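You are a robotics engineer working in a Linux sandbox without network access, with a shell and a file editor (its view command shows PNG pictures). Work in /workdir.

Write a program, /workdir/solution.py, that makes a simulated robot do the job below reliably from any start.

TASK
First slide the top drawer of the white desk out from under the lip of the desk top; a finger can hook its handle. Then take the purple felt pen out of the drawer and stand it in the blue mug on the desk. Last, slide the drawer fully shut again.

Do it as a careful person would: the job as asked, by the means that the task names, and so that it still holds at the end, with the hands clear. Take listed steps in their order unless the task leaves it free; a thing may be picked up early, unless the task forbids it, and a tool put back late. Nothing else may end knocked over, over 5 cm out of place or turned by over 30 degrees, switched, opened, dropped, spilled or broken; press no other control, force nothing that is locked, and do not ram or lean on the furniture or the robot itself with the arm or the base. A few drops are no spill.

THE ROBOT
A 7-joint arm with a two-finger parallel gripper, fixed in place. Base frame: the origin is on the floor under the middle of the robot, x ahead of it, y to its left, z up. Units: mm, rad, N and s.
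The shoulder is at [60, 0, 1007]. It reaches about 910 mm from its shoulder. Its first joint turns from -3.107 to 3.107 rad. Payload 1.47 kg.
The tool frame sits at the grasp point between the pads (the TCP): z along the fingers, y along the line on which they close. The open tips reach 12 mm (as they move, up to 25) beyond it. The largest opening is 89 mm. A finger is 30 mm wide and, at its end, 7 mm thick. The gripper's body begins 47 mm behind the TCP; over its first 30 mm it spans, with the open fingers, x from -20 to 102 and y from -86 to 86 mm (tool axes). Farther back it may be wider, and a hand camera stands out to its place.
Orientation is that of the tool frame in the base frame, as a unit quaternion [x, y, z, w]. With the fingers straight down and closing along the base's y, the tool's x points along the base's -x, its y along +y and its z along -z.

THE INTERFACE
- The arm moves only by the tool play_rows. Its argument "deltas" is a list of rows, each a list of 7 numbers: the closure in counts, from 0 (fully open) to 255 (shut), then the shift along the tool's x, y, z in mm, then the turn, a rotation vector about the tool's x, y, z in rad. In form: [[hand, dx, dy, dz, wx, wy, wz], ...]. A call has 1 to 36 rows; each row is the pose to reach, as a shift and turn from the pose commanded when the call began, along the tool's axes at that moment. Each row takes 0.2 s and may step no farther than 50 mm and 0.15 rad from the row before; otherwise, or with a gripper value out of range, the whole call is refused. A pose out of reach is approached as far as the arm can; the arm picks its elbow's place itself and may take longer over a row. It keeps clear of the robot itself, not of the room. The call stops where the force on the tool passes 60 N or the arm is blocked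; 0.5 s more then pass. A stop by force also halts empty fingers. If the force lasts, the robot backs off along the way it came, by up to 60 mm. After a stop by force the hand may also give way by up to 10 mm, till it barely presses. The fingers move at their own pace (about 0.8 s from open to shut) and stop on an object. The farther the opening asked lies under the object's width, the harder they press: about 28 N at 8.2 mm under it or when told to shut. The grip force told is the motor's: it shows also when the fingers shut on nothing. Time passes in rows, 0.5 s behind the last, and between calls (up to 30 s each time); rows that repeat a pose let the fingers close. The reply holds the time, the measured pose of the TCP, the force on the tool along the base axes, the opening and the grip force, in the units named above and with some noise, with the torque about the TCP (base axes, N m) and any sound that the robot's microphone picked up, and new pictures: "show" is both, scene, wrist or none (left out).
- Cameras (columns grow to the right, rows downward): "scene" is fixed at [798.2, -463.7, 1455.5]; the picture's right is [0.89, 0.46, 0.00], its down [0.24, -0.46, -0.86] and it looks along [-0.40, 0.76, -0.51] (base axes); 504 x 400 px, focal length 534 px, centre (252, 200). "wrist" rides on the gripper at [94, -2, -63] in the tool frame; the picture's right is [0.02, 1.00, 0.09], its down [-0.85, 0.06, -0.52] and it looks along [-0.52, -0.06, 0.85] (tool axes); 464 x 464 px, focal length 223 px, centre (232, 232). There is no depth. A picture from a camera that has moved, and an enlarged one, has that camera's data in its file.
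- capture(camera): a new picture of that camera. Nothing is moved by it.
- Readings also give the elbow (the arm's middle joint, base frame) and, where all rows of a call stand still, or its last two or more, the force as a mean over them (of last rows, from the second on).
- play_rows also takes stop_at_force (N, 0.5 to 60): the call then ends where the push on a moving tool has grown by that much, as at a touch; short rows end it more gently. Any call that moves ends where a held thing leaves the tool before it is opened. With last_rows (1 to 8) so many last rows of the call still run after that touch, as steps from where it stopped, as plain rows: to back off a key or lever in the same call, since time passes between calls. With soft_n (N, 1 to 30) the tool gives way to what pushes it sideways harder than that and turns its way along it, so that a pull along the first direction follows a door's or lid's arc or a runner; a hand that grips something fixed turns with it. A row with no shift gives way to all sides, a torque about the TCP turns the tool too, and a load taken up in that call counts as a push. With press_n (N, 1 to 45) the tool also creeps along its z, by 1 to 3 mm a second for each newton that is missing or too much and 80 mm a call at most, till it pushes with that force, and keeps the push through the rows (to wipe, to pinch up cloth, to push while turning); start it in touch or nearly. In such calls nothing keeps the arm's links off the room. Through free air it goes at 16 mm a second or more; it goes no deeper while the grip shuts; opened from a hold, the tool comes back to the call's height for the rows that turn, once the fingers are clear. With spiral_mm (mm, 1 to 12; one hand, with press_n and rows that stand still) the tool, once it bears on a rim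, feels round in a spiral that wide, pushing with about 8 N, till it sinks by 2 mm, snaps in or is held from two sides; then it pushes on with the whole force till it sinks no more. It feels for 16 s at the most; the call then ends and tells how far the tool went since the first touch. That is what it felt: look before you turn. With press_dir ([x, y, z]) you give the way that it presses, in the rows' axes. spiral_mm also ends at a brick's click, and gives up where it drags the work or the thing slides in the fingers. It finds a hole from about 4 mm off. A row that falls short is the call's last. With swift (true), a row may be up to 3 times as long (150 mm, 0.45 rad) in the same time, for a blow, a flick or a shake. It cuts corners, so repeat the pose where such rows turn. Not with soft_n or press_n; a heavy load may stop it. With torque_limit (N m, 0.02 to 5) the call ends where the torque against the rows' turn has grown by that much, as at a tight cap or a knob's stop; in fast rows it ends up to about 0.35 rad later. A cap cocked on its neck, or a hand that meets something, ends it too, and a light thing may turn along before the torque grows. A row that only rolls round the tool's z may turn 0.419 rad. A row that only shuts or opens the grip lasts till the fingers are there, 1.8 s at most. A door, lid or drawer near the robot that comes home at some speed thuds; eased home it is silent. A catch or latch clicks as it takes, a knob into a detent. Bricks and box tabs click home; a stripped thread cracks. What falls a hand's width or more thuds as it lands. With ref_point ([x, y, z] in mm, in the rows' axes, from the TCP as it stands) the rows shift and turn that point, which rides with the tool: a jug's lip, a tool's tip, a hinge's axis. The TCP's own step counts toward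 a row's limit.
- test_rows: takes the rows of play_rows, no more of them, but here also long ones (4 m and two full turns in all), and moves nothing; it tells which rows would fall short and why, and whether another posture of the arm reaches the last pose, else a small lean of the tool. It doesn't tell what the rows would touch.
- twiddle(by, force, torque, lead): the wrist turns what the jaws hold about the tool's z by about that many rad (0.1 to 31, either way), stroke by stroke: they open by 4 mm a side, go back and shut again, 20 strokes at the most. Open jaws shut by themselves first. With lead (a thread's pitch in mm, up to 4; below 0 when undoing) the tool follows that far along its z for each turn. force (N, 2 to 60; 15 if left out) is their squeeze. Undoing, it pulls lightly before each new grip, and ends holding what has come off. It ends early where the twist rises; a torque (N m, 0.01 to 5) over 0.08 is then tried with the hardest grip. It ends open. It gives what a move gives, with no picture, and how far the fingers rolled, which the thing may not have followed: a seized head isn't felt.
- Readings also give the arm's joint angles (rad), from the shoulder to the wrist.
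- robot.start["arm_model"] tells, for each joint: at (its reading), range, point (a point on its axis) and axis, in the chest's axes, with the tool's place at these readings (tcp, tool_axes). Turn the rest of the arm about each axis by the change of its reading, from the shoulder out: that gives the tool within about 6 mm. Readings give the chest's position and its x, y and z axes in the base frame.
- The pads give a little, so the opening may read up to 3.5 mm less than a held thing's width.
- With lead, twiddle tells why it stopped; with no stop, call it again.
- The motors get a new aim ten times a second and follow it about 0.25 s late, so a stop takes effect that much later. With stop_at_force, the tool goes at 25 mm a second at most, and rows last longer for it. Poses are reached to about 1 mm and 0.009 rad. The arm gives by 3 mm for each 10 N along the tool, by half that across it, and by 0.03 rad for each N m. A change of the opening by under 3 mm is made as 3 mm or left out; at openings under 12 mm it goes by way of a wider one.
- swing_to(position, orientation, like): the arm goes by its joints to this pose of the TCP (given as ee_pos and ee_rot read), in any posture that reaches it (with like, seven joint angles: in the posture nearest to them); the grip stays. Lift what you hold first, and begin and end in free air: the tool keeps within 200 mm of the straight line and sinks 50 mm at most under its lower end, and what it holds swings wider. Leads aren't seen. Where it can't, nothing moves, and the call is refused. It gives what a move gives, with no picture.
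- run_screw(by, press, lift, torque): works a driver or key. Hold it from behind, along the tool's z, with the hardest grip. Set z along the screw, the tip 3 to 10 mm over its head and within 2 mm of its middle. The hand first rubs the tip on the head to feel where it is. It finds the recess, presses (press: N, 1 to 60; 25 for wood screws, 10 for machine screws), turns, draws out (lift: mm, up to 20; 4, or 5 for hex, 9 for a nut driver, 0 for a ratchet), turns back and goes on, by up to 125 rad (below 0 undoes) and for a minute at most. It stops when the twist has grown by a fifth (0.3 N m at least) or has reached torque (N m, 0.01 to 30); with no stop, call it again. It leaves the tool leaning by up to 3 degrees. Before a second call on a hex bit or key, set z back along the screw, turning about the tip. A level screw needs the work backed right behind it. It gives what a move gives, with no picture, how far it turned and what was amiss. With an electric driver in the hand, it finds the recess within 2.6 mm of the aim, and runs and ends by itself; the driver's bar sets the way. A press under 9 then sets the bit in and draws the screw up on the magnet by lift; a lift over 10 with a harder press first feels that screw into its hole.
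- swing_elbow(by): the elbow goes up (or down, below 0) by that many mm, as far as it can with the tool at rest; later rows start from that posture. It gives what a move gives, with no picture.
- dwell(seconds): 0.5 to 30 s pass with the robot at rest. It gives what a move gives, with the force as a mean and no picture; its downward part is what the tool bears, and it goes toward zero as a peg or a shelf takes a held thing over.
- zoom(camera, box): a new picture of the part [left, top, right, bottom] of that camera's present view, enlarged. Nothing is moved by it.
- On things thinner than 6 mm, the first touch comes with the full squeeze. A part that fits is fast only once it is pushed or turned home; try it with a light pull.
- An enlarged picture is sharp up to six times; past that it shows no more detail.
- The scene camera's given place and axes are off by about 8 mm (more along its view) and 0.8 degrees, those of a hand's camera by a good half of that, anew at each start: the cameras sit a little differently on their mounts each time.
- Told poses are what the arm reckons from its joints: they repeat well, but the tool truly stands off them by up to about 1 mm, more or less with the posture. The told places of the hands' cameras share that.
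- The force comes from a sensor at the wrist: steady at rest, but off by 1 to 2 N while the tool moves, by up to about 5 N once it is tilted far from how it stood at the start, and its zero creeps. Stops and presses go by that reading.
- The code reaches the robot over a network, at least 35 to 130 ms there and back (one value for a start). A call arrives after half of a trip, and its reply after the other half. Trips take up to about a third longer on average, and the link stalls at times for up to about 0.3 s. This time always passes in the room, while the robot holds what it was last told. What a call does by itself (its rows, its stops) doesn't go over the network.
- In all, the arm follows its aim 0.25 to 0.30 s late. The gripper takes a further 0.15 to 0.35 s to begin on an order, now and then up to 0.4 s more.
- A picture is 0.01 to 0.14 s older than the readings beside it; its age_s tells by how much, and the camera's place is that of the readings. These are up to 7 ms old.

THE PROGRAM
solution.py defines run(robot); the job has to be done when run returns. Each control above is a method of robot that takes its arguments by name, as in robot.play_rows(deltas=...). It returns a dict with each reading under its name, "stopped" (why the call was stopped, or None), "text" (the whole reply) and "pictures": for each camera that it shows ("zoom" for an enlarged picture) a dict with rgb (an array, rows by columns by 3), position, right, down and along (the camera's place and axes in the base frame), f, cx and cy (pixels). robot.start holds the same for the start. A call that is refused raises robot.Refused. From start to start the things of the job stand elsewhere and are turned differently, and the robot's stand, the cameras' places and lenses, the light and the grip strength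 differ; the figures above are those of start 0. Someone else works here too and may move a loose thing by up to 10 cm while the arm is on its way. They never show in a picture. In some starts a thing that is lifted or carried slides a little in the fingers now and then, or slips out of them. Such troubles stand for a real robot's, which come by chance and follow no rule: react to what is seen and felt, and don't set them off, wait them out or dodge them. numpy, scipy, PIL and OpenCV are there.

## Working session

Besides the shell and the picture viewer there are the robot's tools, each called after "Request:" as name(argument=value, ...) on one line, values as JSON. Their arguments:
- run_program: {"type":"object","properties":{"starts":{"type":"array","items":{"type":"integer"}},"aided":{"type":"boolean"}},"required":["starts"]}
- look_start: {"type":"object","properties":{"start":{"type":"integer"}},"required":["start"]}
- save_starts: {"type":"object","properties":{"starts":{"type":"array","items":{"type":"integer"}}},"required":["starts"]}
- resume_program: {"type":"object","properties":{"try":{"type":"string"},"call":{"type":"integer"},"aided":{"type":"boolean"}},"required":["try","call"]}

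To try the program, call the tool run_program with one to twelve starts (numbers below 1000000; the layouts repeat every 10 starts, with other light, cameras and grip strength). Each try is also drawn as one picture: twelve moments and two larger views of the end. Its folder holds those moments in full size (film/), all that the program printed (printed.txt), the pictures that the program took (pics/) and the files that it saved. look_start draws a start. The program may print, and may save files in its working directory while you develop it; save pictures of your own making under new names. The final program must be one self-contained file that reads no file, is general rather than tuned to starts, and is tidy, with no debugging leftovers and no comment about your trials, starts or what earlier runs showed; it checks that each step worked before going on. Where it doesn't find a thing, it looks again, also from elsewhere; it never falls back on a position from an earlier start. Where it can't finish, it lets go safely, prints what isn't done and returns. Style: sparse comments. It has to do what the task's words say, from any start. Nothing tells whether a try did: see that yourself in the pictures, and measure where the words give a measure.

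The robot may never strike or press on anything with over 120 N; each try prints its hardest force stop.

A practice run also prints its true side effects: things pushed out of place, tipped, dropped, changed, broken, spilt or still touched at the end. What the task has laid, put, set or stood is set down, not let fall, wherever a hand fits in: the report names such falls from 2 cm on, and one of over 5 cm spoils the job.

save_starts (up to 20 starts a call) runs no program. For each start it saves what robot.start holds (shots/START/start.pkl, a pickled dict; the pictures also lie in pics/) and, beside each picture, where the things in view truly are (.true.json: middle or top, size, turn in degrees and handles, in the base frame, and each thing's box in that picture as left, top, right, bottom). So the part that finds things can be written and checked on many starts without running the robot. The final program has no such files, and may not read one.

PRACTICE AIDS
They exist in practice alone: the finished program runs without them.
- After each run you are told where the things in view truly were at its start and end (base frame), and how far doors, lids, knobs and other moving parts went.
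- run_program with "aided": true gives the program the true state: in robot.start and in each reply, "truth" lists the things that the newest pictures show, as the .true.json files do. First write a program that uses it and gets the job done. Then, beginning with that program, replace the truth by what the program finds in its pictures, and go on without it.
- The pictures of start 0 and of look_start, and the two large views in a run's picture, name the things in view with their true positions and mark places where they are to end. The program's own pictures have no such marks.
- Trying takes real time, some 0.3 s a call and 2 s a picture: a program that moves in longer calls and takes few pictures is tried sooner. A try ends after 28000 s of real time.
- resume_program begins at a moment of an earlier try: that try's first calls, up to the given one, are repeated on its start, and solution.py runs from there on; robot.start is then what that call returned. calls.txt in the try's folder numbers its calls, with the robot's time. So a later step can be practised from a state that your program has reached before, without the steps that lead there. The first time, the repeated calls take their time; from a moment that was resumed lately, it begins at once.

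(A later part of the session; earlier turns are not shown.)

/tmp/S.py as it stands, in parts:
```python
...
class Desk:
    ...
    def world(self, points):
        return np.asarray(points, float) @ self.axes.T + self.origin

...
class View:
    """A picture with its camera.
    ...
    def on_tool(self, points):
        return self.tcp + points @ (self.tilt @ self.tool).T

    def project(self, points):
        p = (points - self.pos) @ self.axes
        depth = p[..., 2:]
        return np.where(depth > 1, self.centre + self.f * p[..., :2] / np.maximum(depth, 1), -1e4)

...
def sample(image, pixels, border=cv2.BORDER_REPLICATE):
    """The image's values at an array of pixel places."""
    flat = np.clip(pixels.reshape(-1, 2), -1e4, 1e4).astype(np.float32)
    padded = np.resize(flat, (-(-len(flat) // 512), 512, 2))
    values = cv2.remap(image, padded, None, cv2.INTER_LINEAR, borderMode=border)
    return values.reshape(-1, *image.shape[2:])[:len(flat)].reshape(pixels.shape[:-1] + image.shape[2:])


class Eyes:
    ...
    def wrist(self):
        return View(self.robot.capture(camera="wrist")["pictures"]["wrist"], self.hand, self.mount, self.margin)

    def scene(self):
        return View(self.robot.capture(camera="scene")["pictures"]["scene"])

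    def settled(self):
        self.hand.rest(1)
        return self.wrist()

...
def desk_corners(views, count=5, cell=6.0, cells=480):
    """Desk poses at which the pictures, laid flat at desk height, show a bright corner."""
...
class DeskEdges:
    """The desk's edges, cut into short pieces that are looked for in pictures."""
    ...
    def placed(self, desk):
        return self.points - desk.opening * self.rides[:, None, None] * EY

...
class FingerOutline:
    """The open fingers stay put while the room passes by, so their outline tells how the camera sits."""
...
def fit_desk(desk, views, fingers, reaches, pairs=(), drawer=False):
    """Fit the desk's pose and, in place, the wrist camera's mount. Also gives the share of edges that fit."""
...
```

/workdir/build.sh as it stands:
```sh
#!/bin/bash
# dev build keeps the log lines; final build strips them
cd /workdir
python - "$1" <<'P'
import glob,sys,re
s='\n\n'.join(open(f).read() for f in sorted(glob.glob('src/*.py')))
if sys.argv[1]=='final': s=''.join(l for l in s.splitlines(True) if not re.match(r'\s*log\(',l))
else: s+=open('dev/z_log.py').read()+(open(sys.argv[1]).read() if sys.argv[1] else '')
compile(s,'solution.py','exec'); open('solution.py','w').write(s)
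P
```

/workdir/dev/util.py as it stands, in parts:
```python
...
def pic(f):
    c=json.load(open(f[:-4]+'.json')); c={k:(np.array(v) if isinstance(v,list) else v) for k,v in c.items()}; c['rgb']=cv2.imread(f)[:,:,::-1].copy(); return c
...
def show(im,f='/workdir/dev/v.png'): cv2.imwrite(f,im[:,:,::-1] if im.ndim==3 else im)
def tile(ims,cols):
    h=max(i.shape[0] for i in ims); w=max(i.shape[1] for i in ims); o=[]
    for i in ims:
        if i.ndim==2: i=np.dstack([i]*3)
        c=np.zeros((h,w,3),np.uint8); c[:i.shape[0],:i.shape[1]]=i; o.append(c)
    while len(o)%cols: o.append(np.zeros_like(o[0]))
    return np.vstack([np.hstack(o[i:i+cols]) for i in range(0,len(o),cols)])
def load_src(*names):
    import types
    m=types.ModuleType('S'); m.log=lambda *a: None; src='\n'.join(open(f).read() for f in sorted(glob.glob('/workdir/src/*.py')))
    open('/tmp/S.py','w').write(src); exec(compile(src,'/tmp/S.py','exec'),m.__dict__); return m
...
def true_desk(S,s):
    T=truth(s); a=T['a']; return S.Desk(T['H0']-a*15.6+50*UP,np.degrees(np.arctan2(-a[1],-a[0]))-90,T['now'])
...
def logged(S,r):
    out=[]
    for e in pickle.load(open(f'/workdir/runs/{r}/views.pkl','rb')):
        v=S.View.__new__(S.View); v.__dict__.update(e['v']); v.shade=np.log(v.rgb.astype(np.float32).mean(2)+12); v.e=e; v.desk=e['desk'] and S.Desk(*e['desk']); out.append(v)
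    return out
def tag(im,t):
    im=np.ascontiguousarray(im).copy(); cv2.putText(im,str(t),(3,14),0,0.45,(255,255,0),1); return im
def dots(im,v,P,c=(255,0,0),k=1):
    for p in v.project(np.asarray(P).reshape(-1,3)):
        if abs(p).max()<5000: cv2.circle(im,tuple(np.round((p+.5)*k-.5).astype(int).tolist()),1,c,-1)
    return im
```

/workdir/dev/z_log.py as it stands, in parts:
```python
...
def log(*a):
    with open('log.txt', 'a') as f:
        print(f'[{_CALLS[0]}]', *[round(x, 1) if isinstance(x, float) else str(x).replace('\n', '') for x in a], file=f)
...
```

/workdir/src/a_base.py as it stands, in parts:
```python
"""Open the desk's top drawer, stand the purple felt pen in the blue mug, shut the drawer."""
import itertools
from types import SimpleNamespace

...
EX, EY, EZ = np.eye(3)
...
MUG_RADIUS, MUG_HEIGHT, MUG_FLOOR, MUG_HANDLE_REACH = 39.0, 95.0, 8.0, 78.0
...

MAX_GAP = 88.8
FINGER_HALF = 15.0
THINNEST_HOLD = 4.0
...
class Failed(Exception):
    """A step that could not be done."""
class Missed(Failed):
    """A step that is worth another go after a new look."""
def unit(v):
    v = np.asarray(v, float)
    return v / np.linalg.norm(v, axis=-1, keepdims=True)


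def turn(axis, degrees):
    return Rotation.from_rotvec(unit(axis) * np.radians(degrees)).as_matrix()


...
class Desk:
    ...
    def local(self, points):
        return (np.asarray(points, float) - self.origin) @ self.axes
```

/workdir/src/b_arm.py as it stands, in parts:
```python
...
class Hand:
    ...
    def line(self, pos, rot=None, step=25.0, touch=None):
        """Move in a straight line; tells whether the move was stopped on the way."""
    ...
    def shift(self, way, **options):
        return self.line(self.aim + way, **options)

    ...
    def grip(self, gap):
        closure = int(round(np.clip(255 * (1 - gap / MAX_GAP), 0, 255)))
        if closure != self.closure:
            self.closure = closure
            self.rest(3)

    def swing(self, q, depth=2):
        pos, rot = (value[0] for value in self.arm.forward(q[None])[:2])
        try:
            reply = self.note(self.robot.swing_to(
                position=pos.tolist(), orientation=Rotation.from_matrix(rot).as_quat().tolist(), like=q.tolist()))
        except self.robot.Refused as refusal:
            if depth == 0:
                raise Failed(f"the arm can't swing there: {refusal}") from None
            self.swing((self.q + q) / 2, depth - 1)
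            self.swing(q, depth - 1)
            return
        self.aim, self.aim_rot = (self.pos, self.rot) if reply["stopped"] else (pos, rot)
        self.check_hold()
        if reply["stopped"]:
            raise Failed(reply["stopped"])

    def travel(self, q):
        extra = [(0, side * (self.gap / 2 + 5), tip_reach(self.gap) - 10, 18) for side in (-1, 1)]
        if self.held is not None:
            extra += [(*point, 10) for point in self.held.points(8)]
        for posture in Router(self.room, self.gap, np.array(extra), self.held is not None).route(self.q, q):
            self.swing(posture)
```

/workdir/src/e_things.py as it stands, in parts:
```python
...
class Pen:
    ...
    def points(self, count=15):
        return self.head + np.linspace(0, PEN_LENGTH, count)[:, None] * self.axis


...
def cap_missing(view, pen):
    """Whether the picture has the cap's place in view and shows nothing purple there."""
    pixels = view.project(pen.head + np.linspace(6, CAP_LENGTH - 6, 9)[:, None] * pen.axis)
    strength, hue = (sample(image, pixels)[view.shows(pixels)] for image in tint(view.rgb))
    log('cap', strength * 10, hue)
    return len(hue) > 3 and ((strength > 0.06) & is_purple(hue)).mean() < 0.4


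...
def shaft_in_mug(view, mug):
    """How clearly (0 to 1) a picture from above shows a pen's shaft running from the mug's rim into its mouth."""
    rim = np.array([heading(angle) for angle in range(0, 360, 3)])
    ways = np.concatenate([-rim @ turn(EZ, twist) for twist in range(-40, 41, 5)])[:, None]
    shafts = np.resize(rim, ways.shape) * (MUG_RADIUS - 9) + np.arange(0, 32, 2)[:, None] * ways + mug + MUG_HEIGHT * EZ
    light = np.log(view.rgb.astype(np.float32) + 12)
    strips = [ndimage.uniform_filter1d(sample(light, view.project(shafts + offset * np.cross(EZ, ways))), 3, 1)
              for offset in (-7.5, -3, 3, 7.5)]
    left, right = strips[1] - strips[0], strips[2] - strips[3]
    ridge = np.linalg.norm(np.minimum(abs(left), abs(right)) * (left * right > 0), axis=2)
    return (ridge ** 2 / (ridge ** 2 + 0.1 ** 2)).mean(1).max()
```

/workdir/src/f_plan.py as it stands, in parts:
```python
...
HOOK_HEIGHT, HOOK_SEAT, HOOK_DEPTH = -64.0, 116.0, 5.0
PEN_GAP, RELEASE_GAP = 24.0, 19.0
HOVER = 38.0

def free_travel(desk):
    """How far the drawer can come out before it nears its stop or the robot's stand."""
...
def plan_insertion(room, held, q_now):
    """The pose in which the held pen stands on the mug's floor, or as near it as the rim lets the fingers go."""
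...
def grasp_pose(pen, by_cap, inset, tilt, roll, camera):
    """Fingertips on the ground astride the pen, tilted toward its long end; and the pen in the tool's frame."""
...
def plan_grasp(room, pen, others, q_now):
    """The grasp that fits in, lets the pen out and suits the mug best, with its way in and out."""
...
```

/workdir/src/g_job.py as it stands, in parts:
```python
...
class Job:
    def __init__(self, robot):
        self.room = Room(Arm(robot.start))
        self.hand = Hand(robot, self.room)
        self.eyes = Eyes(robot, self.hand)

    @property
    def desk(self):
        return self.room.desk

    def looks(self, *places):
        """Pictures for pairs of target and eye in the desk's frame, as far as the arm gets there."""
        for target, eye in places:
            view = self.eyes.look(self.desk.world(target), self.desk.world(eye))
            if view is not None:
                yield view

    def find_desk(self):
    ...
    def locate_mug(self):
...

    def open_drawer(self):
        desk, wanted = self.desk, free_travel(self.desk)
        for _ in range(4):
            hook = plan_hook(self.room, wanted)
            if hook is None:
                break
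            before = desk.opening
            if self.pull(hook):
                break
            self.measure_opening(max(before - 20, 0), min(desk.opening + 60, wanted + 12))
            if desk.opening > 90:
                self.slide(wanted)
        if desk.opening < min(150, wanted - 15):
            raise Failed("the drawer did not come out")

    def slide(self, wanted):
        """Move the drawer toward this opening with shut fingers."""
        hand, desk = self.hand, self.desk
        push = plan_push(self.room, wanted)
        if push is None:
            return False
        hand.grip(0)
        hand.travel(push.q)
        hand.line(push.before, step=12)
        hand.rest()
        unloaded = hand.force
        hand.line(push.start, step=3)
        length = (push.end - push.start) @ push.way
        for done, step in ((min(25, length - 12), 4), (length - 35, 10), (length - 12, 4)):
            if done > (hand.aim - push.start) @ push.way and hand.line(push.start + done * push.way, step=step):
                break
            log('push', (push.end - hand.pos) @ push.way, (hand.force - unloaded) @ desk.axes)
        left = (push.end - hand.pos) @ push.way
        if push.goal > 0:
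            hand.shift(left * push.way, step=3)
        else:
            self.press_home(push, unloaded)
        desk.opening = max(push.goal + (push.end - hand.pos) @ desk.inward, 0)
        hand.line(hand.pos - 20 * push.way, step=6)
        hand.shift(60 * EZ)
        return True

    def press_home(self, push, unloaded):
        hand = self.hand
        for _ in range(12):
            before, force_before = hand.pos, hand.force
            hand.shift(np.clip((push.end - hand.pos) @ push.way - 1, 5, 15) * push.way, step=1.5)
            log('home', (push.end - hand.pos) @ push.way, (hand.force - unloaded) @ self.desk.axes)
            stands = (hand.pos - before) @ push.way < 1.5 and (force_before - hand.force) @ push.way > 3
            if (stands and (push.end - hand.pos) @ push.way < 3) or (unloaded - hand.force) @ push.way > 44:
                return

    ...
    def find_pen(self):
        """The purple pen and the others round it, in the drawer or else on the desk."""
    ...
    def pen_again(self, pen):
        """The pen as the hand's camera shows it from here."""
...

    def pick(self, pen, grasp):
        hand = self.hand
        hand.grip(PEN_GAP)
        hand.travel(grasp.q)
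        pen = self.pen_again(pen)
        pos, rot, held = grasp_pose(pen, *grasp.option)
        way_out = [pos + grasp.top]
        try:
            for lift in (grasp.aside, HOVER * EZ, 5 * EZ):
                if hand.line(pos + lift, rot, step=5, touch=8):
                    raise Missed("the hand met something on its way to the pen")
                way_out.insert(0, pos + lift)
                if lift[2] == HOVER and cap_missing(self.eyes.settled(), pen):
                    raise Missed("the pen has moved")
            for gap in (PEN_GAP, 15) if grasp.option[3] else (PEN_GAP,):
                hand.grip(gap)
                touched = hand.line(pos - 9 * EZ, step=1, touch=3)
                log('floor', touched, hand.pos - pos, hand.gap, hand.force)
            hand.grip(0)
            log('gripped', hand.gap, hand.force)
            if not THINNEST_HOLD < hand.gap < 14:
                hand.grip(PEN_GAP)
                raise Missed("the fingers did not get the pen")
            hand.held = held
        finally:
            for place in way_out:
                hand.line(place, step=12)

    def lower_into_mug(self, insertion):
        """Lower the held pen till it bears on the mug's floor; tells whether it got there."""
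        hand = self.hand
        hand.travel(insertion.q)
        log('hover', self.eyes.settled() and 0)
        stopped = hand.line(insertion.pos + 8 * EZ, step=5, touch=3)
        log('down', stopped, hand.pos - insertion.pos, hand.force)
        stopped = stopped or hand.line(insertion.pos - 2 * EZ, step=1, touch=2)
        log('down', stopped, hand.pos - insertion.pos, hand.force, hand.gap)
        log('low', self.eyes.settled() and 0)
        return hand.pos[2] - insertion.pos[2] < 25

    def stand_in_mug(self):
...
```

```bash
cd /workdir && python - <<'E'
def sub(f,a,b):
    s=open(f).read(); assert s.count(a)==1,(f,a,s.count(a)); open(f,'w').write(s.replace(a,b))
f='src/e_things.py'
s=open(f).read()
s+='''

def wall_hides_shaft(view, mug, held):
    """Seen from the side: whether the mug's blue wall covers the held pen's lower part and both its flanks."""
    shaft = view.on_tool(held.points(30))
    shaft = shaft[shaft[:, 2] < mug[2] + MUG_HEIGHT - 15]
    light = np.log(cv2.GaussianBlur(view.rgb.astype(np.float32), (0, 0), 2) + 8)
    blue, aside = light[..., 2] - light[..., 0], unit(np.cross(EZ, mug - view.pos))
    blue -= np.percentile(blue[view.free > 0], 30)
    strips = [np.median(sample(blue, view.project(shaft + offset * aside))) for offset in (-16, 0, 16)]
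    log('wall', np.array(strips) * 10)
    return min(strips) > 0.2
'''
open(f,'w').write(s)

f='src/g_job.py'
s=open(f).read()
a=s.index("    def pick(self")
s=s[:a]+'''    def pick(self, pen, grasp):
        hand = self.hand
        hand.grip(PEN_GAP)
        hand.travel(grasp.q)
        pen = self.pen_again(pen)
        pos, rot, held = grasp_pose(pen, *grasp.option)
        way_out = [pos + grasp.top]
        try:
            for lift in (grasp.aside, HOVER * EZ, 5 * EZ):
                if hand.line(pos + lift, rot, step=5, touch=8):
                    raise Missed("the hand met something on its way to the pen")
                way_out.insert(0, pos + lift)
                if lift[2] == HOVER and cap_missing(self.eyes.settled(), pen):
                    raise Missed("the pen has moved")
            for gap in (PEN_GAP, 15) if grasp.option[3] else (PEN_GAP,):
                hand.grip(gap)
                hand.line(pos - 9 * EZ, step=1, touch=3)
                log('floor', hand.pos - pos, hand.gap, hand.force)
            hand.grip(0)
            log('gripped', hand.gap, hand.force)
            if not THINNEST_HOLD < hand.gap < 14:
                hand.grip(PEN_GAP)
                raise Missed("the fingers did not get the pen")
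            hand.held, self.way_back = held, (grasp.q, rot, way_out)
            log('view', self.eyes.wrist() and 0)
        finally:
            for place in way_out:
                hand.line(place, step=12)
        log('view', self.eyes.settled() and 0, hand.gap)

    def put_back(self):
        hand, (q, rot, way_out) = self.hand, self.way_back
        hand.travel(q)
        passed = list(itertools.takewhile(lambda place: not hand.line(place, rot, step=5, touch=5), way_out[::-1]))
        hand.release()
        for place in passed[::-1]:
            hand.line(place, step=12)

    def lower_into_mug(self, insertion, sure):
        """Lower the held pen till it bears on the mug's floor; tells whether it is seen or felt to be inside."""
        hand = self.hand
        hand.travel(insertion.q)
        log('hover', self.eyes.settled() and 0, hand.gap)
        stuck = all(hand.line(insertion.pos + 12 * EZ, step=4, touch=force) for force in (2.5, 3.5))
        touched = stuck or hand.line(insertion.pos - 3 * EZ, step=1, touch=2)
        log('down', stuck, touched, hand.pos - insertion.pos, hand.force, hand.gap)
        if hand.pos[2] - insertion.pos[2] + insertion.drop > 42:
            return False
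        view = self.eyes.settled()
        if view.pos[2] < hand.pos[2]:
            return wall_hides_shaft(view, self.room.mug, hand.held) or (sure and touched)
        return touched or sure

    def stand_in_mug(self):
        hand, room = self.hand, self.room
        for attempt in range(3):
            before = room.mug
            self.locate_mug()
            insertion = plan_insertion(room, hand.held, hand.q)
            log('insertion', room.mug, insertion)
            if insertion is None:
                break
            if self.lower_into_mug(insertion, sure=attempt > 0 and np.linalg.norm(room.mug - before) < 6):
                hand.release()
                hand.shift(-40 * hand.aim_rot[:, 2] + 12 * EZ, step=6)
                hand.shift(70 * EZ)
                return
            hand.line(insertion.above, step=10)
        self.put_back()
        raise Missed("held that way, the pen did not go into the mug")

    def pen_stands_in_mug(self):
        mug, home = self.desk.local([self.room.mug, self.room.arm.shoulder])
        homeward = unit((home - mug) * [1, 1, 0])
        places = [(mug + 80 * EZ, mug + 70 * turn(EZ, angle) @ homeward + 330 * EZ) for angle in (-50, 50)]
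        return any(shaft_in_mug(view, self.room.mug) > 0.8 for view in self.looks(*places))

    def move_pen(self):
        if self.room.mug is None:
            self.locate_mug()
        log('empty', self.pen_stands_in_mug())
        for _ in range(8):
            pen, others = self.find_pen()
            grasp = pen and plan_grasp(self.room, pen, others, self.hand.q)
            log('pen', pen and self.desk.local(pen.points(2)), grasp)
            if grasp is None:
                if self.desk.opening < free_travel(self.desk) - 10 and self.slide(free_travel(self.desk)):
                    continue
                raise Failed("the purple pen was not found" if pen is None else "the hand does not fit round the pen")
            self.way_back = None
            try:
                self.pick(pen, grasp)
                self.stand_in_mug()
            except Missed as miss:
                print(f"Looking again: {miss}.")
            if self.way_back and self.pen_stands_in_mug():
                return
        raise Failed("the pen could not be brought to the mug")

    def let_go(self):
        with contextlib.suppress(Failed, self.hand.robot.Refused):
            if self.hand.held is not None:
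                self.put_back()
            self.hand.line(self.hand.pos + 80 * EZ, step=5, touch=8)


def run(robot):
    job = Job(robot)

    def attempt(step, undone):
        try:
            step()
        except (Failed, robot.Refused) as trouble:
            log(traceback.format_exc())
            job.let_go()
            print(f"Not done: {undone} ({trouble}).")
            return False
        return True

    if attempt(job.open_drawer, "opening the drawer and the steps after it"):
        attempt(job.move_pen, "standing the pen in the mug")
        attempt(job.shut_drawer, "shutting the drawer")
'''
s=s.replace('''        self.eyes = Eyes(robot, self.hand)
''','''        self.eyes = Eyes(robot, self.hand)
        self.way_back = None
''')
s=s.replace('''    def open_drawer(self):
''','''    def open_drawer(self):
        self.find_desk()
        log('desk', self.desk.origin, self.desk.yaw, self.desk.opening, self.room.mug)
''')
s=s.replace('''            hand.shift(np.clip((push.end - hand.pos) @ push.way - 1, 5, 15) * push.way, step=1.5)
''','''            left = (push.end - hand.pos) @ push.way
            hand.shift(np.clip(left - 5, 5, 15) * push.way, step=1.5 if left > 10 else 0.5)
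''')
open(f,'w').write(s)
sub('src/a_base.py','import itertools\n','import contextlib\nimport itertools\n')
sub('src/b_arm.py','''    def swing(self, q, depth=2):''','''    def release(self):
        self.held = None
        self.grip(RELEASE_GAP)

    def swing(self, q, depth=2):''')
sub('src/f_plan.py','PEN_GAP, RELEASE_GAP = 24.0, 19.0\n','')
sub('src/a_base.py','MAX_GAP = 88.8\n','MAX_GAP, PEN_GAP, RELEASE_GAP = 88.8, 24.0, 19.0\n')
sub('src/e_things.py','    return (ridge ** 2 / (ridge','    log("shaft", 10 * (ridge ** 2 / (ridge ** 2 + 0.1 ** 2)).mean(1).max())\n    return (ridge ** 2 / (ridge')
E
cat > dev/lg.sh <<'E'
#!/bin/bash
# lg.sh run pattern-to-keep starts...
r=$1; p=$2; shift 2
for s in "$@"; do echo "== $s"; grep -E "$p" /workdir/runs/${r}_start$s/log.txt | sed -E 's/q=array\([^)]*\), //; s/np.float64//g; s/array//g; s/namespace//; s/(\.[0-9][0-9])[0-9]+/\1/g; s/ +/ /g; s/, top=\([^)]*\)//; s/above=\([^)]*\), //' | cut -c1-220; done
E
chmod +x dev/lg.sh; ./build.sh
```

```text
(no output)
```

Request:
run_program(starts=[10,11,12,13,14,15,16,17,18,19,20,21])

```text
start 10: the program ran to its end; ended at 185 s after 110 calls; force stops 0; side effects: none; picture: runs/016_start10/film.png
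truly, at the start (base frame, mm): top desk drawer middle [620.0, 552.0, 586.0], slid to 0.0 (shut 0.0, open 374.0); mug middle [722.0, 362.0, 804.0], turned 78.0 degrees; packing tape roll middle [519.0, 595.0, 779.0], turned -172.0 degrees
truly, at the end (base frame, mm): top desk drawer middle [620.0, 552.0, 586.0], slid to -0.0 (shut 0.0, open 374.0); felt pen middle [724.0, 353.0, 823.0], turned 45.0 degrees; mug middle [723.0, 362.0, 804.0], turned 78.0 degrees; packing tape roll middle [519.0, 595.0, 779.0], turned -172.0 degrees
truly, parts that move: top desk drawer slides from 0 (shut) to 374 (open) mm: 0 at the start, 0 to 344.1 on the way, -0 at the end; middle desk drawer slides from 0 (shut) to 374 (open) mm: 0 at the start, 0 to 0 on the way, 0 at the end; left chair armrest slides from -30 (shut) to 30 (open) mm: -0.1 at the start, -0.1 to -0.1 on the way, -0.1 at the end

start 11: the program ran to its end; ended at 190 s after 116 calls; force stops 0; side effects: none; picture: runs/016_start11/film.png
truly, at the start (base frame, mm): top desk drawer middle [612.0, 515.0, 596.0], slid to 45.9 (shut 0.0, open 374.0); mug middle [671.0, 422.0, 814.0], turned 51.0 degrees
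truly, at the end (base frame, mm): top desk drawer middle [641.0, 551.0, 596.0], slid to -0.0 (shut 0.0, open 374.0); felt pen middle [666.0, 416.0, 833.0], turned 49.0 degrees; mug middle [671.0, 422.0, 814.0], turned 51.0 degrees; packing tape roll middle [530.0, 592.0, 789.0], turned -127.0 degrees; playing card pack middle [708.0, 581.0, 775.0], turned -109.0 degrees
truly, parts that move: top desk drawer slides from 0 (shut) to 374 (open) mm: 45.9 at the start, -0 to 364.8 on the way, -0 at the end; middle desk drawer slides from 0 (shut) to 374 (open) mm: 0 at the start, 0 to 0 on the way, 0 at the end

start 12: the program ran to its end; ended at 185 s after 115 calls; force stops 0; side effects: none; picture: runs/016_start12/film.png
truly, at the start (base frame, mm): top desk drawer middle [695.0, 257.0, 586.0], slid to 0.0 (shut 0.0, open 374.0); mug middle [667.0, 122.0, 804.0], turned -87.0 degrees
truly, at the end (base frame, mm): top desk drawer middle [695.0, 257.0, 586.0], slid to -0.0 (shut 0.0, open 374.0); felt pen middle [673.0, 148.0, 823.0], turned 30.0 degrees; mug middle [667.0, 122.0, 804.0], turned -87.0 degrees; packing tape roll middle [574.0, 292.0, 780.0], turned 89.0 degrees
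truly, parts that move: top desk drawer slides from 0 (shut) to 374 (open) mm: 0 at the start, 0 to 316.9 on the way, -0 at the end; middle desk drawer slides from 0 (shut) to 374 (open) mm: 0 at the start, 0 to 0 on the way, 0 at the end

start 13: the program ran to its end; ended at 130 s after 89 calls; force stops 0; side effects: none; picture: runs/016_start13/film.png
truly, at the start (base frame, mm): top desk drawer middle [249.0, 613.0, 581.0], slid to 70.4 (shut 0.0, open 374.0); felt pen middle [134.0, 523.0, 520.0], turned -25.0 degrees; mug middle [284.0, 663.0, 798.0], turned -117.0 degrees
truly, at the end (base frame, mm): top desk drawer middle [249.0, 613.0, 581.0], slid to 70.4 (shut 0.0, open 374.0); mug middle [284.0, 663.0, 798.0], turned -117.0 degrees
truly, parts that move: top desk drawer slides from 0 (shut) to 374 (open) mm: 70.4 at the start, 70.4 to 70.4 on the way, 70.4 at the end
Not done: opening the drawer and the steps after it (the drawer did not come out).

start 14: the program ran to its end; ended at 193 s after 111 calls; force stops 0; side effects: none; picture: runs/016_start14/film.png
truly, at the start (base frame, mm): 
truly, at the end (base frame, mm): 
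truly, parts that move: top desk drawer slides from 0 (shut) to 374 (open) mm: 30.2 at the start, 30.2 to 249.7 on the way, 226.9 at the end

start 15: the program ran to its end; ended at 187 s after 112 calls; force stops 0; side effects: none; picture: runs/016_start15/film.png
truly, at the start (base frame, mm): top desk drawer middle [507.0, 236.0, 583.0], slid to 36.4 (shut 0.0, open 374.0); felt pen middle [620.0, 211.0, 523.0], turned -5.0 degrees; mug middle [779.0, 404.0, 801.0], turned -23.0 degrees; playing card pack middle [570.0, 374.0, 763.0], turned -106.0 degrees; packing tape roll middle [452.0, 165.0, 776.0], turned -78.0 degrees
truly, at the end (base frame, mm): top desk drawer middle [510.0, 272.0, 583.0], slid to -0.0 (shut 0.0, open 374.0); felt pen middle [772.0, 408.0, 820.0], turned -165.0 degrees; mug middle [779.0, 404.0, 801.0], turned -23.0 degrees; packing tape roll middle [452.0, 165.0, 776.0], turned -78.0 degrees; playing card pack middle [570.0, 374.0, 763.0], turned -106.0 degrees
truly, parts that move: top desk drawer slides from 0 (shut) to 374 (open) mm: 36.4 at the start, -0 to 363.9 on the way, -0 at the end; middle desk drawer slides from 0 (shut) to 374 (open) mm: 0 at the start, 0 to 0 on the way, 0 at the end; desk light switch turns from -5 (shut) to 5 (open) degrees: 5 at the start, 5 to 5 on the way, 5 at the end

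start 16: the program ran to its end; ended at 175 s after 110 calls; force stops 0; side effects: none; picture: runs/016_start16/film.png
truly, at the start (base frame, mm): 
truly, at the end (base frame, mm): 
truly, parts that move: top desk drawer slides from 0 (shut) to 374 (open) mm: 50.8 at the start, 50.8 to 283.1 on the way, 258.6 at the end

start 17: the program ran to its end; ended at 183 s after 112 calls; force stops 0; side effects: none; picture: runs/016_start17/film.png
truly, at the start (base frame, mm): top desk drawer middle [465.0, 476.0, 599.0], slid to 0.0 (shut 0.0, open 374.0); mug middle [661.0, 571.0, 816.0], turned -28.0 degrees
truly, at the end (base frame, mm): top desk drawer middle [465.0, 476.0, 599.0], slid to -0.0 (shut 0.0, open 374.0); felt pen middle [651.0, 600.0, 841.0], turned -105.0 degrees; mug middle [661.0, 571.0, 816.0], turned -28.0 degrees; packing tape roll middle [441.0, 397.0, 792.0], turned -90.0 degrees
truly, parts that move: top desk drawer slides from 0 (shut) to 374 (open) mm: 0 at the start, 0 to 365.2 on the way, -0 at the end; middle desk drawer slides from 0 (shut) to 374 (open) mm: 0 at the start, 0 to 0 on the way, 0 at the end

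start 18: the program ran to its end; ended at 188 s after 109 calls; force stops 0; side effects: none; picture: runs/016_start18/film.png
truly, at the start (base frame, mm): top desk drawer middle [534.0, -105.0, 586.0], slid to 0.0 (shut 0.0, open 374.0); mug middle [821.0, -161.0, 804.0], turned 38.0 degrees
truly, at the end (base frame, mm): top desk drawer middle [534.0, -105.0, 586.0], slid to -0.0 (shut 0.0, open 374.0); felt pen middle [817.0, -192.0, 830.0], turned -66.0 degrees; mug middle [821.0, -161.0, 804.0], turned 38.0 degrees; packing tape roll middle [469.0, -57.0, 780.0], turned -152.0 degrees; playing card pack middle [602.0, -4.0, 766.0], turned -109.0 degrees
truly, parts that move: top desk drawer slides from 0 (shut) to 374 (open) mm: 0 at the start, 0 to 364.3 on the way, -0 at the end; middle desk drawer slides from 0 (shut) to 374 (open) mm: 0 at the start, 0 to 0 on the way, 0 at the end; desk light switch turns from -5 (shut) to 5 (open) degrees: 5 at the start, 5 to 5 on the way, 5 at the end; corner window tilt hinge turns from 0 (shut) to 4 (open) degrees: 4.5 at the start, 4.5 to 4.5 on the way, 4.5 at the end

start 19: the program ran to its end; ended at 186 s after 113 calls; force stops 0; side effects: none; picture: runs/016_start19/film.png
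truly, at the start (base frame, mm): top desk drawer middle [695.0, -278.0, 591.0], slid to 0.0 (shut 0.0, open 374.0); mug middle [584.0, -407.0, 808.0], turned -36.0 degrees
truly, at the end (base frame, mm): top desk drawer middle [695.0, -278.0, 591.0], slid to -0.0 (shut 0.0, open 374.0); felt pen middle [579.0, -398.0, 827.0], turned 167.0 degrees; mug middle [584.0, -407.0, 808.0], turned -36.0 degrees; packing tape roll middle [590.0, -214.0, 785.0], turned -155.0 degrees
truly, parts that move: top desk drawer slides from 0 (shut) to 374 (open) mm: 0 at the start, 0 to 328.7 on the way, -0 at the end; middle desk drawer slides from 0 (shut) to 374 (open) mm: 0 at the start, 0 to 0 on the way, 0 at the end; left chair armrest slides from -30 (shut) to 30 (open) mm: -0.1 at the start, -0.1 to -0.1 on the way, -0.1 at the end

start 20: the program ran to its end; ended at 183 s after 110 calls; force stops 0; side effects: none; picture: runs/016_start20/film.png
truly, at the start (base frame, mm): top desk drawer middle [620.0, 552.0, 586.0], slid to 0.0 (shut 0.0, open 374.0); mug middle [722.0, 362.0, 804.0], turned 78.0 degrees
truly, at the end (base frame, mm): top desk drawer middle [620.0, 552.0, 586.0], slid to -0.0 (shut 0.0, open 374.0); felt pen middle [724.0, 352.0, 823.0], turned 47.0 degrees; mug middle [722.0, 362.0, 804.0], turned 78.0 degrees; packing tape roll middle [519.0, 595.0, 779.0], turned -172.0 degrees
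truly, parts that move: top desk drawer slides from 0 (shut) to 374 (open) mm: 0 at the start, 0 to 345 on the way, -0 at the end; middle desk drawer slides from 0 (shut) to 374 (open) mm: 0 at the start, 0 to 0 on the way, 0 at the end; left chair armrest slides from -30 (shut) to 30 (open) mm: -0.1 at the start, -0.1 to -0.1 on the way, -0.1 at the end

start 21: the program ran to its end; ended at 198 s after 117 calls; force stops 0; side effects: none; picture: runs/016_start21/film.png
truly, at the start (base frame, mm): top desk drawer middle [612.0, 515.0, 596.0], slid to 45.9 (shut 0.0, open 374.0); mug middle [671.0, 422.0, 814.0], turned 51.0 degrees
truly, at the end (base frame, mm): top desk drawer middle [641.0, 551.0, 596.0], slid to -0.0 (shut 0.0, open 374.0); felt pen middle [666.0, 416.0, 833.0], turned 48.0 degrees; mug middle [671.0, 423.0, 814.0], turned 51.0 degrees; packing tape roll middle [530.0, 592.0, 789.0], turned -127.0 degrees; playing card pack middle [708.0, 581.0, 775.0], turned -109.0 degrees
truly, parts that move: top desk drawer slides from 0 (shut) to 374 (open) mm: 45.9 at the start, -0 to 361.7 on the way, -0 at the end; middle desk drawer slides from 0 (shut) to 374 (open) mm: 0 at the start, 0 to 0 on the way, 0 at the end
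```

```bash
cd /workdir && dev/lg.sh 016 '^\[' 13 | head -40; dev/lg.sh 016 'desk|seat|shaft|pen \[|floor|gripp|down|wall|SOUND|STOP|measured|hover' 10 11 12 14 15 16 17 18 19 20 21 | sed -E 's/^\[[0-9]+\] //; s/, aside.*clear/ c/' | tr '\n' ';' | sed 's/==/\n==/g'
```

```text
== 13
[24] mug [290.7 680.4 750.2] 8.3 4.8
[24] desk [389.5 506.2 750.2] 0.4 70.8 [290.7 680.4 750.2]
[30] seat False [106.1 -72.6 -63.4] [0.2 0.2 0.2]
[31] pull [101.9 -72.7 -63.9] [-0. -0.1 0.1]
[46] seat False [106.1 -73.4 -64. ] [ 0.2 0.1 -0.1]
[47] pull [102.3 -73.3 -63.9] [0. 0.2 0. ]
[62] seat False [106.1 -72.5 -64.4] [ 0. 0.3 -0.1]
[63] pull [102. -71.4 -64.2] [0.3 0.3 0.1]
[78] seat False [106.3 -73.4 -63.6] [ 0.1 0. -0.5]
[79] pull [101.6 -73.4 -63.9] [ 0.2 -0.3 -0.4]
[88] Traceback (most recent call last): File "solution.py", line 1422, in attempt step() ~~~~^^ File "solution.py", line 1225, in open_drawer raise Failed("the drawer did not come out")<run_path>.Failed: the drawer did n

== 10;desk [499.3 420.7 754.3] -42.6 -0.1 [720.7 346.1 754.3];seat True [116.7 -6.9 -63.8] [ 2.9 0.4 -1.1];shaft 7.18;shaft 9.08;pen [[ -31.7 -69. -230.5] [ 97.1 -25.2 -230.5]] (option=([ 1, 29, 12, 0, 1]) c=(17.72));floor [0.4 0.1 2.3] 23.5 [0.2 0.2 0.4];gripped 11.2 [0.1 0.1 0.3];hover 0 11.2;down False True [0.8 0.3 3.5] [1.5 1. 0.9] 11.2;wall [5.8 6. 5.7];shaft 9.51;measured -0.5;
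== 11;desk [528.1 412.6 766.3] -38.9 45.9 [658.9 410.4 766.3];seat True [116.8 -51.4 -63.6] [ 0.2 -1.3 -0.5];shaft 7.13;shaft 9.05;pen [[ 77.3 -96.9 -230.5] [ 24.9 28.6 -230.5]] (option=([ 1, 29, 12, 0, 1]) c=(29.43));floor [ 0.2 -0.6 1.1] 24.1 [-0.3 -0.4 0.6];gripped 11.3 [-0.2 -0.2 0.2];hover 0 11.3;down False True [ 0.5 -0.1 -0.2] [-0.2 -0.4 1.2] 11.3;wall [8.5 8.6 8. ];shaft 9.57;measured -0.5;
== 12;desk [560.6 139.1 755.7] -48.8 -0.1 [667.1 141.4 755.7];seat True [115.8 -5.7 -64.4] [ 0.5 -0.7 -0.6];shaft 5.96;shaft 9.33;pen [[ 1.5 -242.5 -230.5] [-128.2 -201.9 -230.5]] (option=([ 1, 29, 12, 4, 1]) c=(5.25));floor [-0.2 0.1 1.4] 24.4 [-0.8 -0.2 -0.2];floor [-0.1 0.1 1.1] 15.2 [-0.9 -0.1 -0.3];gripped 11.2 [-0.7 0. -0.6];hover 0 11.2;down False True [ 0.1 -0.1 3.4] [0.6 2.4 0.9] 11.2;wall [6.1 5.9 6.3];shaft 9.52;measured -1.0;
== 14;desk [560.2 47.3 765.6] -83.2 30.1 [ 832. -144. 765.6];seat True [115. -35. -64.2] [ 0. -1.3 -0.2];shaft 5.79;shaft 9.48;pen [[ -91.5 -71.9 -230.5] [ 35.7 -119.9 -230.5]] (option=([ 1, 7, 12, 0, 1]) c=(17.89));floor [0.1 0.5 0.4] 23.6 [-0.4 0.2 0.3];gripped 11.2 [-0.4 0.1 0.3];hover 0 11.2;down False True [ 0.3 -0.1 8.9] [0.1 0.1 1.1] 11.2;wall [7.2 6.9 7. ];shaft 9.69;measured 0.0;
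== 15;desk [496. 93.8 751.9] -4.7 37.1 [763.5 410.6 751.9];seat True [-115.7 -42.2 -65.3] [-1. 2.2 0.9];shaft 5.64;shaft 9.23;pen [[ 184.7 -203. -230.5] [ 48.7 -200. -230.5]] (option=([ 0, 7, 22, 0, 1]) c=(30.61));floor [-0. -0.5 2.5] 24.5 [0.1 0. 0.3];gripped 11.3 [0.3 0.1 0.2];hover 0 11.3;down False True [0.3 0.2 2.2] [1. 0.1 0.7] 11.3;wall [7.2 7.6 8.1];shaft 9.89;measured 1.5;
== 16;desk [ 473.3 -229.1 750.4] -91.2 51.1 [ 786.2 -425.2 750.4];seat True [116. -55.8 -63.6] [ 0.3 -0.9 -1. ];shaft 8.72;pen [[ -17.3 -23.8 -230.5] [-141.8 -78.6 -230.5]] (option=([ 1, 18, 0, -8, -1]) c=(8.67));floor [ 0.3 -0.4 1.4] 24.1 [ 0.1 0.1 -0.1];floor [ 0.4 -0.3 0.9] 14.9 [ 0. -0.1 -0.1];gripped 11.6 [ 0. -0.2 -0.1];hover 0 11.2;down False True [0.8 0.3 0.2] [0.2 0.7 0.8] 11.2;shaft 9.37;measured 0.5;
== 17;desk [481.8 298.1 769.3] 5.3 -0.1 [646.5 581.3 769.3];seat True [-115.8 -5.4 -64.5] [-0.4 -0.1 -0.7];shaft 6.54;shaft 8.53;pen [[ -80.8 -283. -230.5] [ 0.6 -174.1 -230.5]] (option=([ 0, 7, 12, 0, -1]) c=(30.91));floor [-0.1 0.3 0.8] 23.6 [-0.1 -0.1 0. ];gripped 11.0 [ 0.2 -0.3 0.1];hover 0 11.0;down False True [ 0.5 -0.5 0. ] [ 0.5 -0.2 0.9] 11.0;shaft 9.83;measured -0.5;
== 18;desk [ 407.3 -229.8 756.8] -45.7 -0.1 [ 811.4 -170. 756.8];seat True [-116.3 -5.9 -64.9] [0.1 2.5 0. ];shaft 8.27;pen [[ 43. -168.6 -230.5] [ 176.7 -143.9 -230.5]] (option=([ 1, 7, 12, 0, -1]) c=(30.91));floor [ 0.2 -0.1 0.9] 24.5 [ 0. -0.2 0.2];gripped 11.2 [ 0.1 -0.3 0.2];hover 0 11.2;down False True [ 0. -0.2 0.4] [-0.1 -0.4 0.8] 11.2;shaft 9.78;measured 0.0;
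== 19;desk [ 516.4 -267.1 760.2] -93.5 0.0 [ 571. -396.2 760.2];seat True [116. -6.5 -63.6] [-0.2 -0.8 -0.1];shaft 7.07;shaft 9.61;pen [[ -2.3 -28.7 -230.5] [ 129.9 -60.4 -230.5]] (option=([ 0, 29, 12, -4, 1]) c=(13.55));floor [0. 0.1 1.4] 24.0 [-0.1 -0.1 -0.1];floor [ 0.1 -0.1 1.1] 14.9 [-0.1 0.2 0.1];gripped 11.1 [-0.1 0.2 0.2];hover 0 11.1;down False True [ 0.4 -0.3 2.4] [-0.3 0. 0.4] 11.1;wall [6.5 5.8 6. ];shaft 9.79;measured -0.5;
== 20;desk [498.8 421.7 756. ] -42.7 0.1 [718.8 346. 756. ];seat True [116.3 -5.7 -64.2] [ 2.8 0.8 -1.1];shaft 6.23;shaft 8.78;pen [[ -31. -68.9 -230.5] [ 97.7 -24.9 -230.5]] (option=([ 1, 29, 12, 0, 1]) c=(17.61));floor [0.1 0.4 1.4] 24.5 [0.8 0.7 0.4];gripped 11.2 [0.9 0.5 0.3];hover 0 11.2;down False True [-0.3 -0.1 1.3] [-0.4 0.3 1.5] 11.2;wall [5.7 5.7 5.5];shaft 9.34;SOUND heard: thud;measured -0.5;
== 21;desk [530. 411.8 766.2] -39.0 46.3 [661.9 409.3 766.2];seat True [116.6 -52. -63.4] [ 0.9 -1.5 -0.6];shaft 6.59;shaft 9.62;pen [[ 78.2 -93.6 -230.5] [ 27. 32.4 -230.5]] (option=([ 1, 29, 12, 0, 1]) c=(28.42));floor [-0.1 -0.1 1.7] 23.6 [-0.2 0.1 0.2];gripped 11.2 [0.1 0.1 0. ];hover 0 11.2;down False True [0.4 0.1 1. ] [ 0.6 -0.6 0.4] 11.2;wall [5.8 5.7 5.7];shaft 9.11;measured -0.5;
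```

```bash
cd /workdir && cat > /tmp/t.py <<'E'
import sys; sys.path.insert(0,'/workdir/dev')
from util import *
S=load_src()
V=[v for v in logged(S,'016_start13') if 'find_desk' in v.e['by'] or v.e['call']==1]
D=logged(S,'016_start13')[-1].desk; D.opening=70
E=S.DeskEdges()
ims=[dots(tag(v.rgb,v.e['call']),v,D.world(E.placed(D)[:,::8])) for v in V]
sc=S.View(pic(sorted(glob.glob('/workdir/runs/016_start13/pics/*scene.png'))[-1]))
ims.append(dots(tag(sc.rgb,'scene'),sc,D.world(E.placed(D)[:,::8])))
show(tile(ims,3))
m=V[0].mount; m[:]=0
T=true_desk(S,13); F=S.FingerOutline(V[:5])
for d in S.desk_corners([*V[:5],sc]):
    m[:]=0; d2,sh=S.fit_desk(d,V[:5],F,(7,4,2)); print(T.local(d.origin).round(),round(d.yaw-T.yaw,1),T.local(d2.origin).round(),round(d2.yaw-T.yaw,1),sh)
E
python /tmp/t.py
```

```text
[ -8. -12.   9.] -0.6 [ -4.  -1. -18.] 0.0 0.635036496350365
[-228.  360.    9.] -90.6 [-221.  377.    5.] -90.1 0.2753623188405797
[136.  -7.   9.] -0.6 [137.   0.  -1.] -0.1 0.7253521126760564
[337.  12.   9.] 6.9 [326.  10.   7.] 6.9 0.2777777777777778
[156.  14.   9.] 8.4 [146.  13. -11.] 5.0 0.2446043165467626
```

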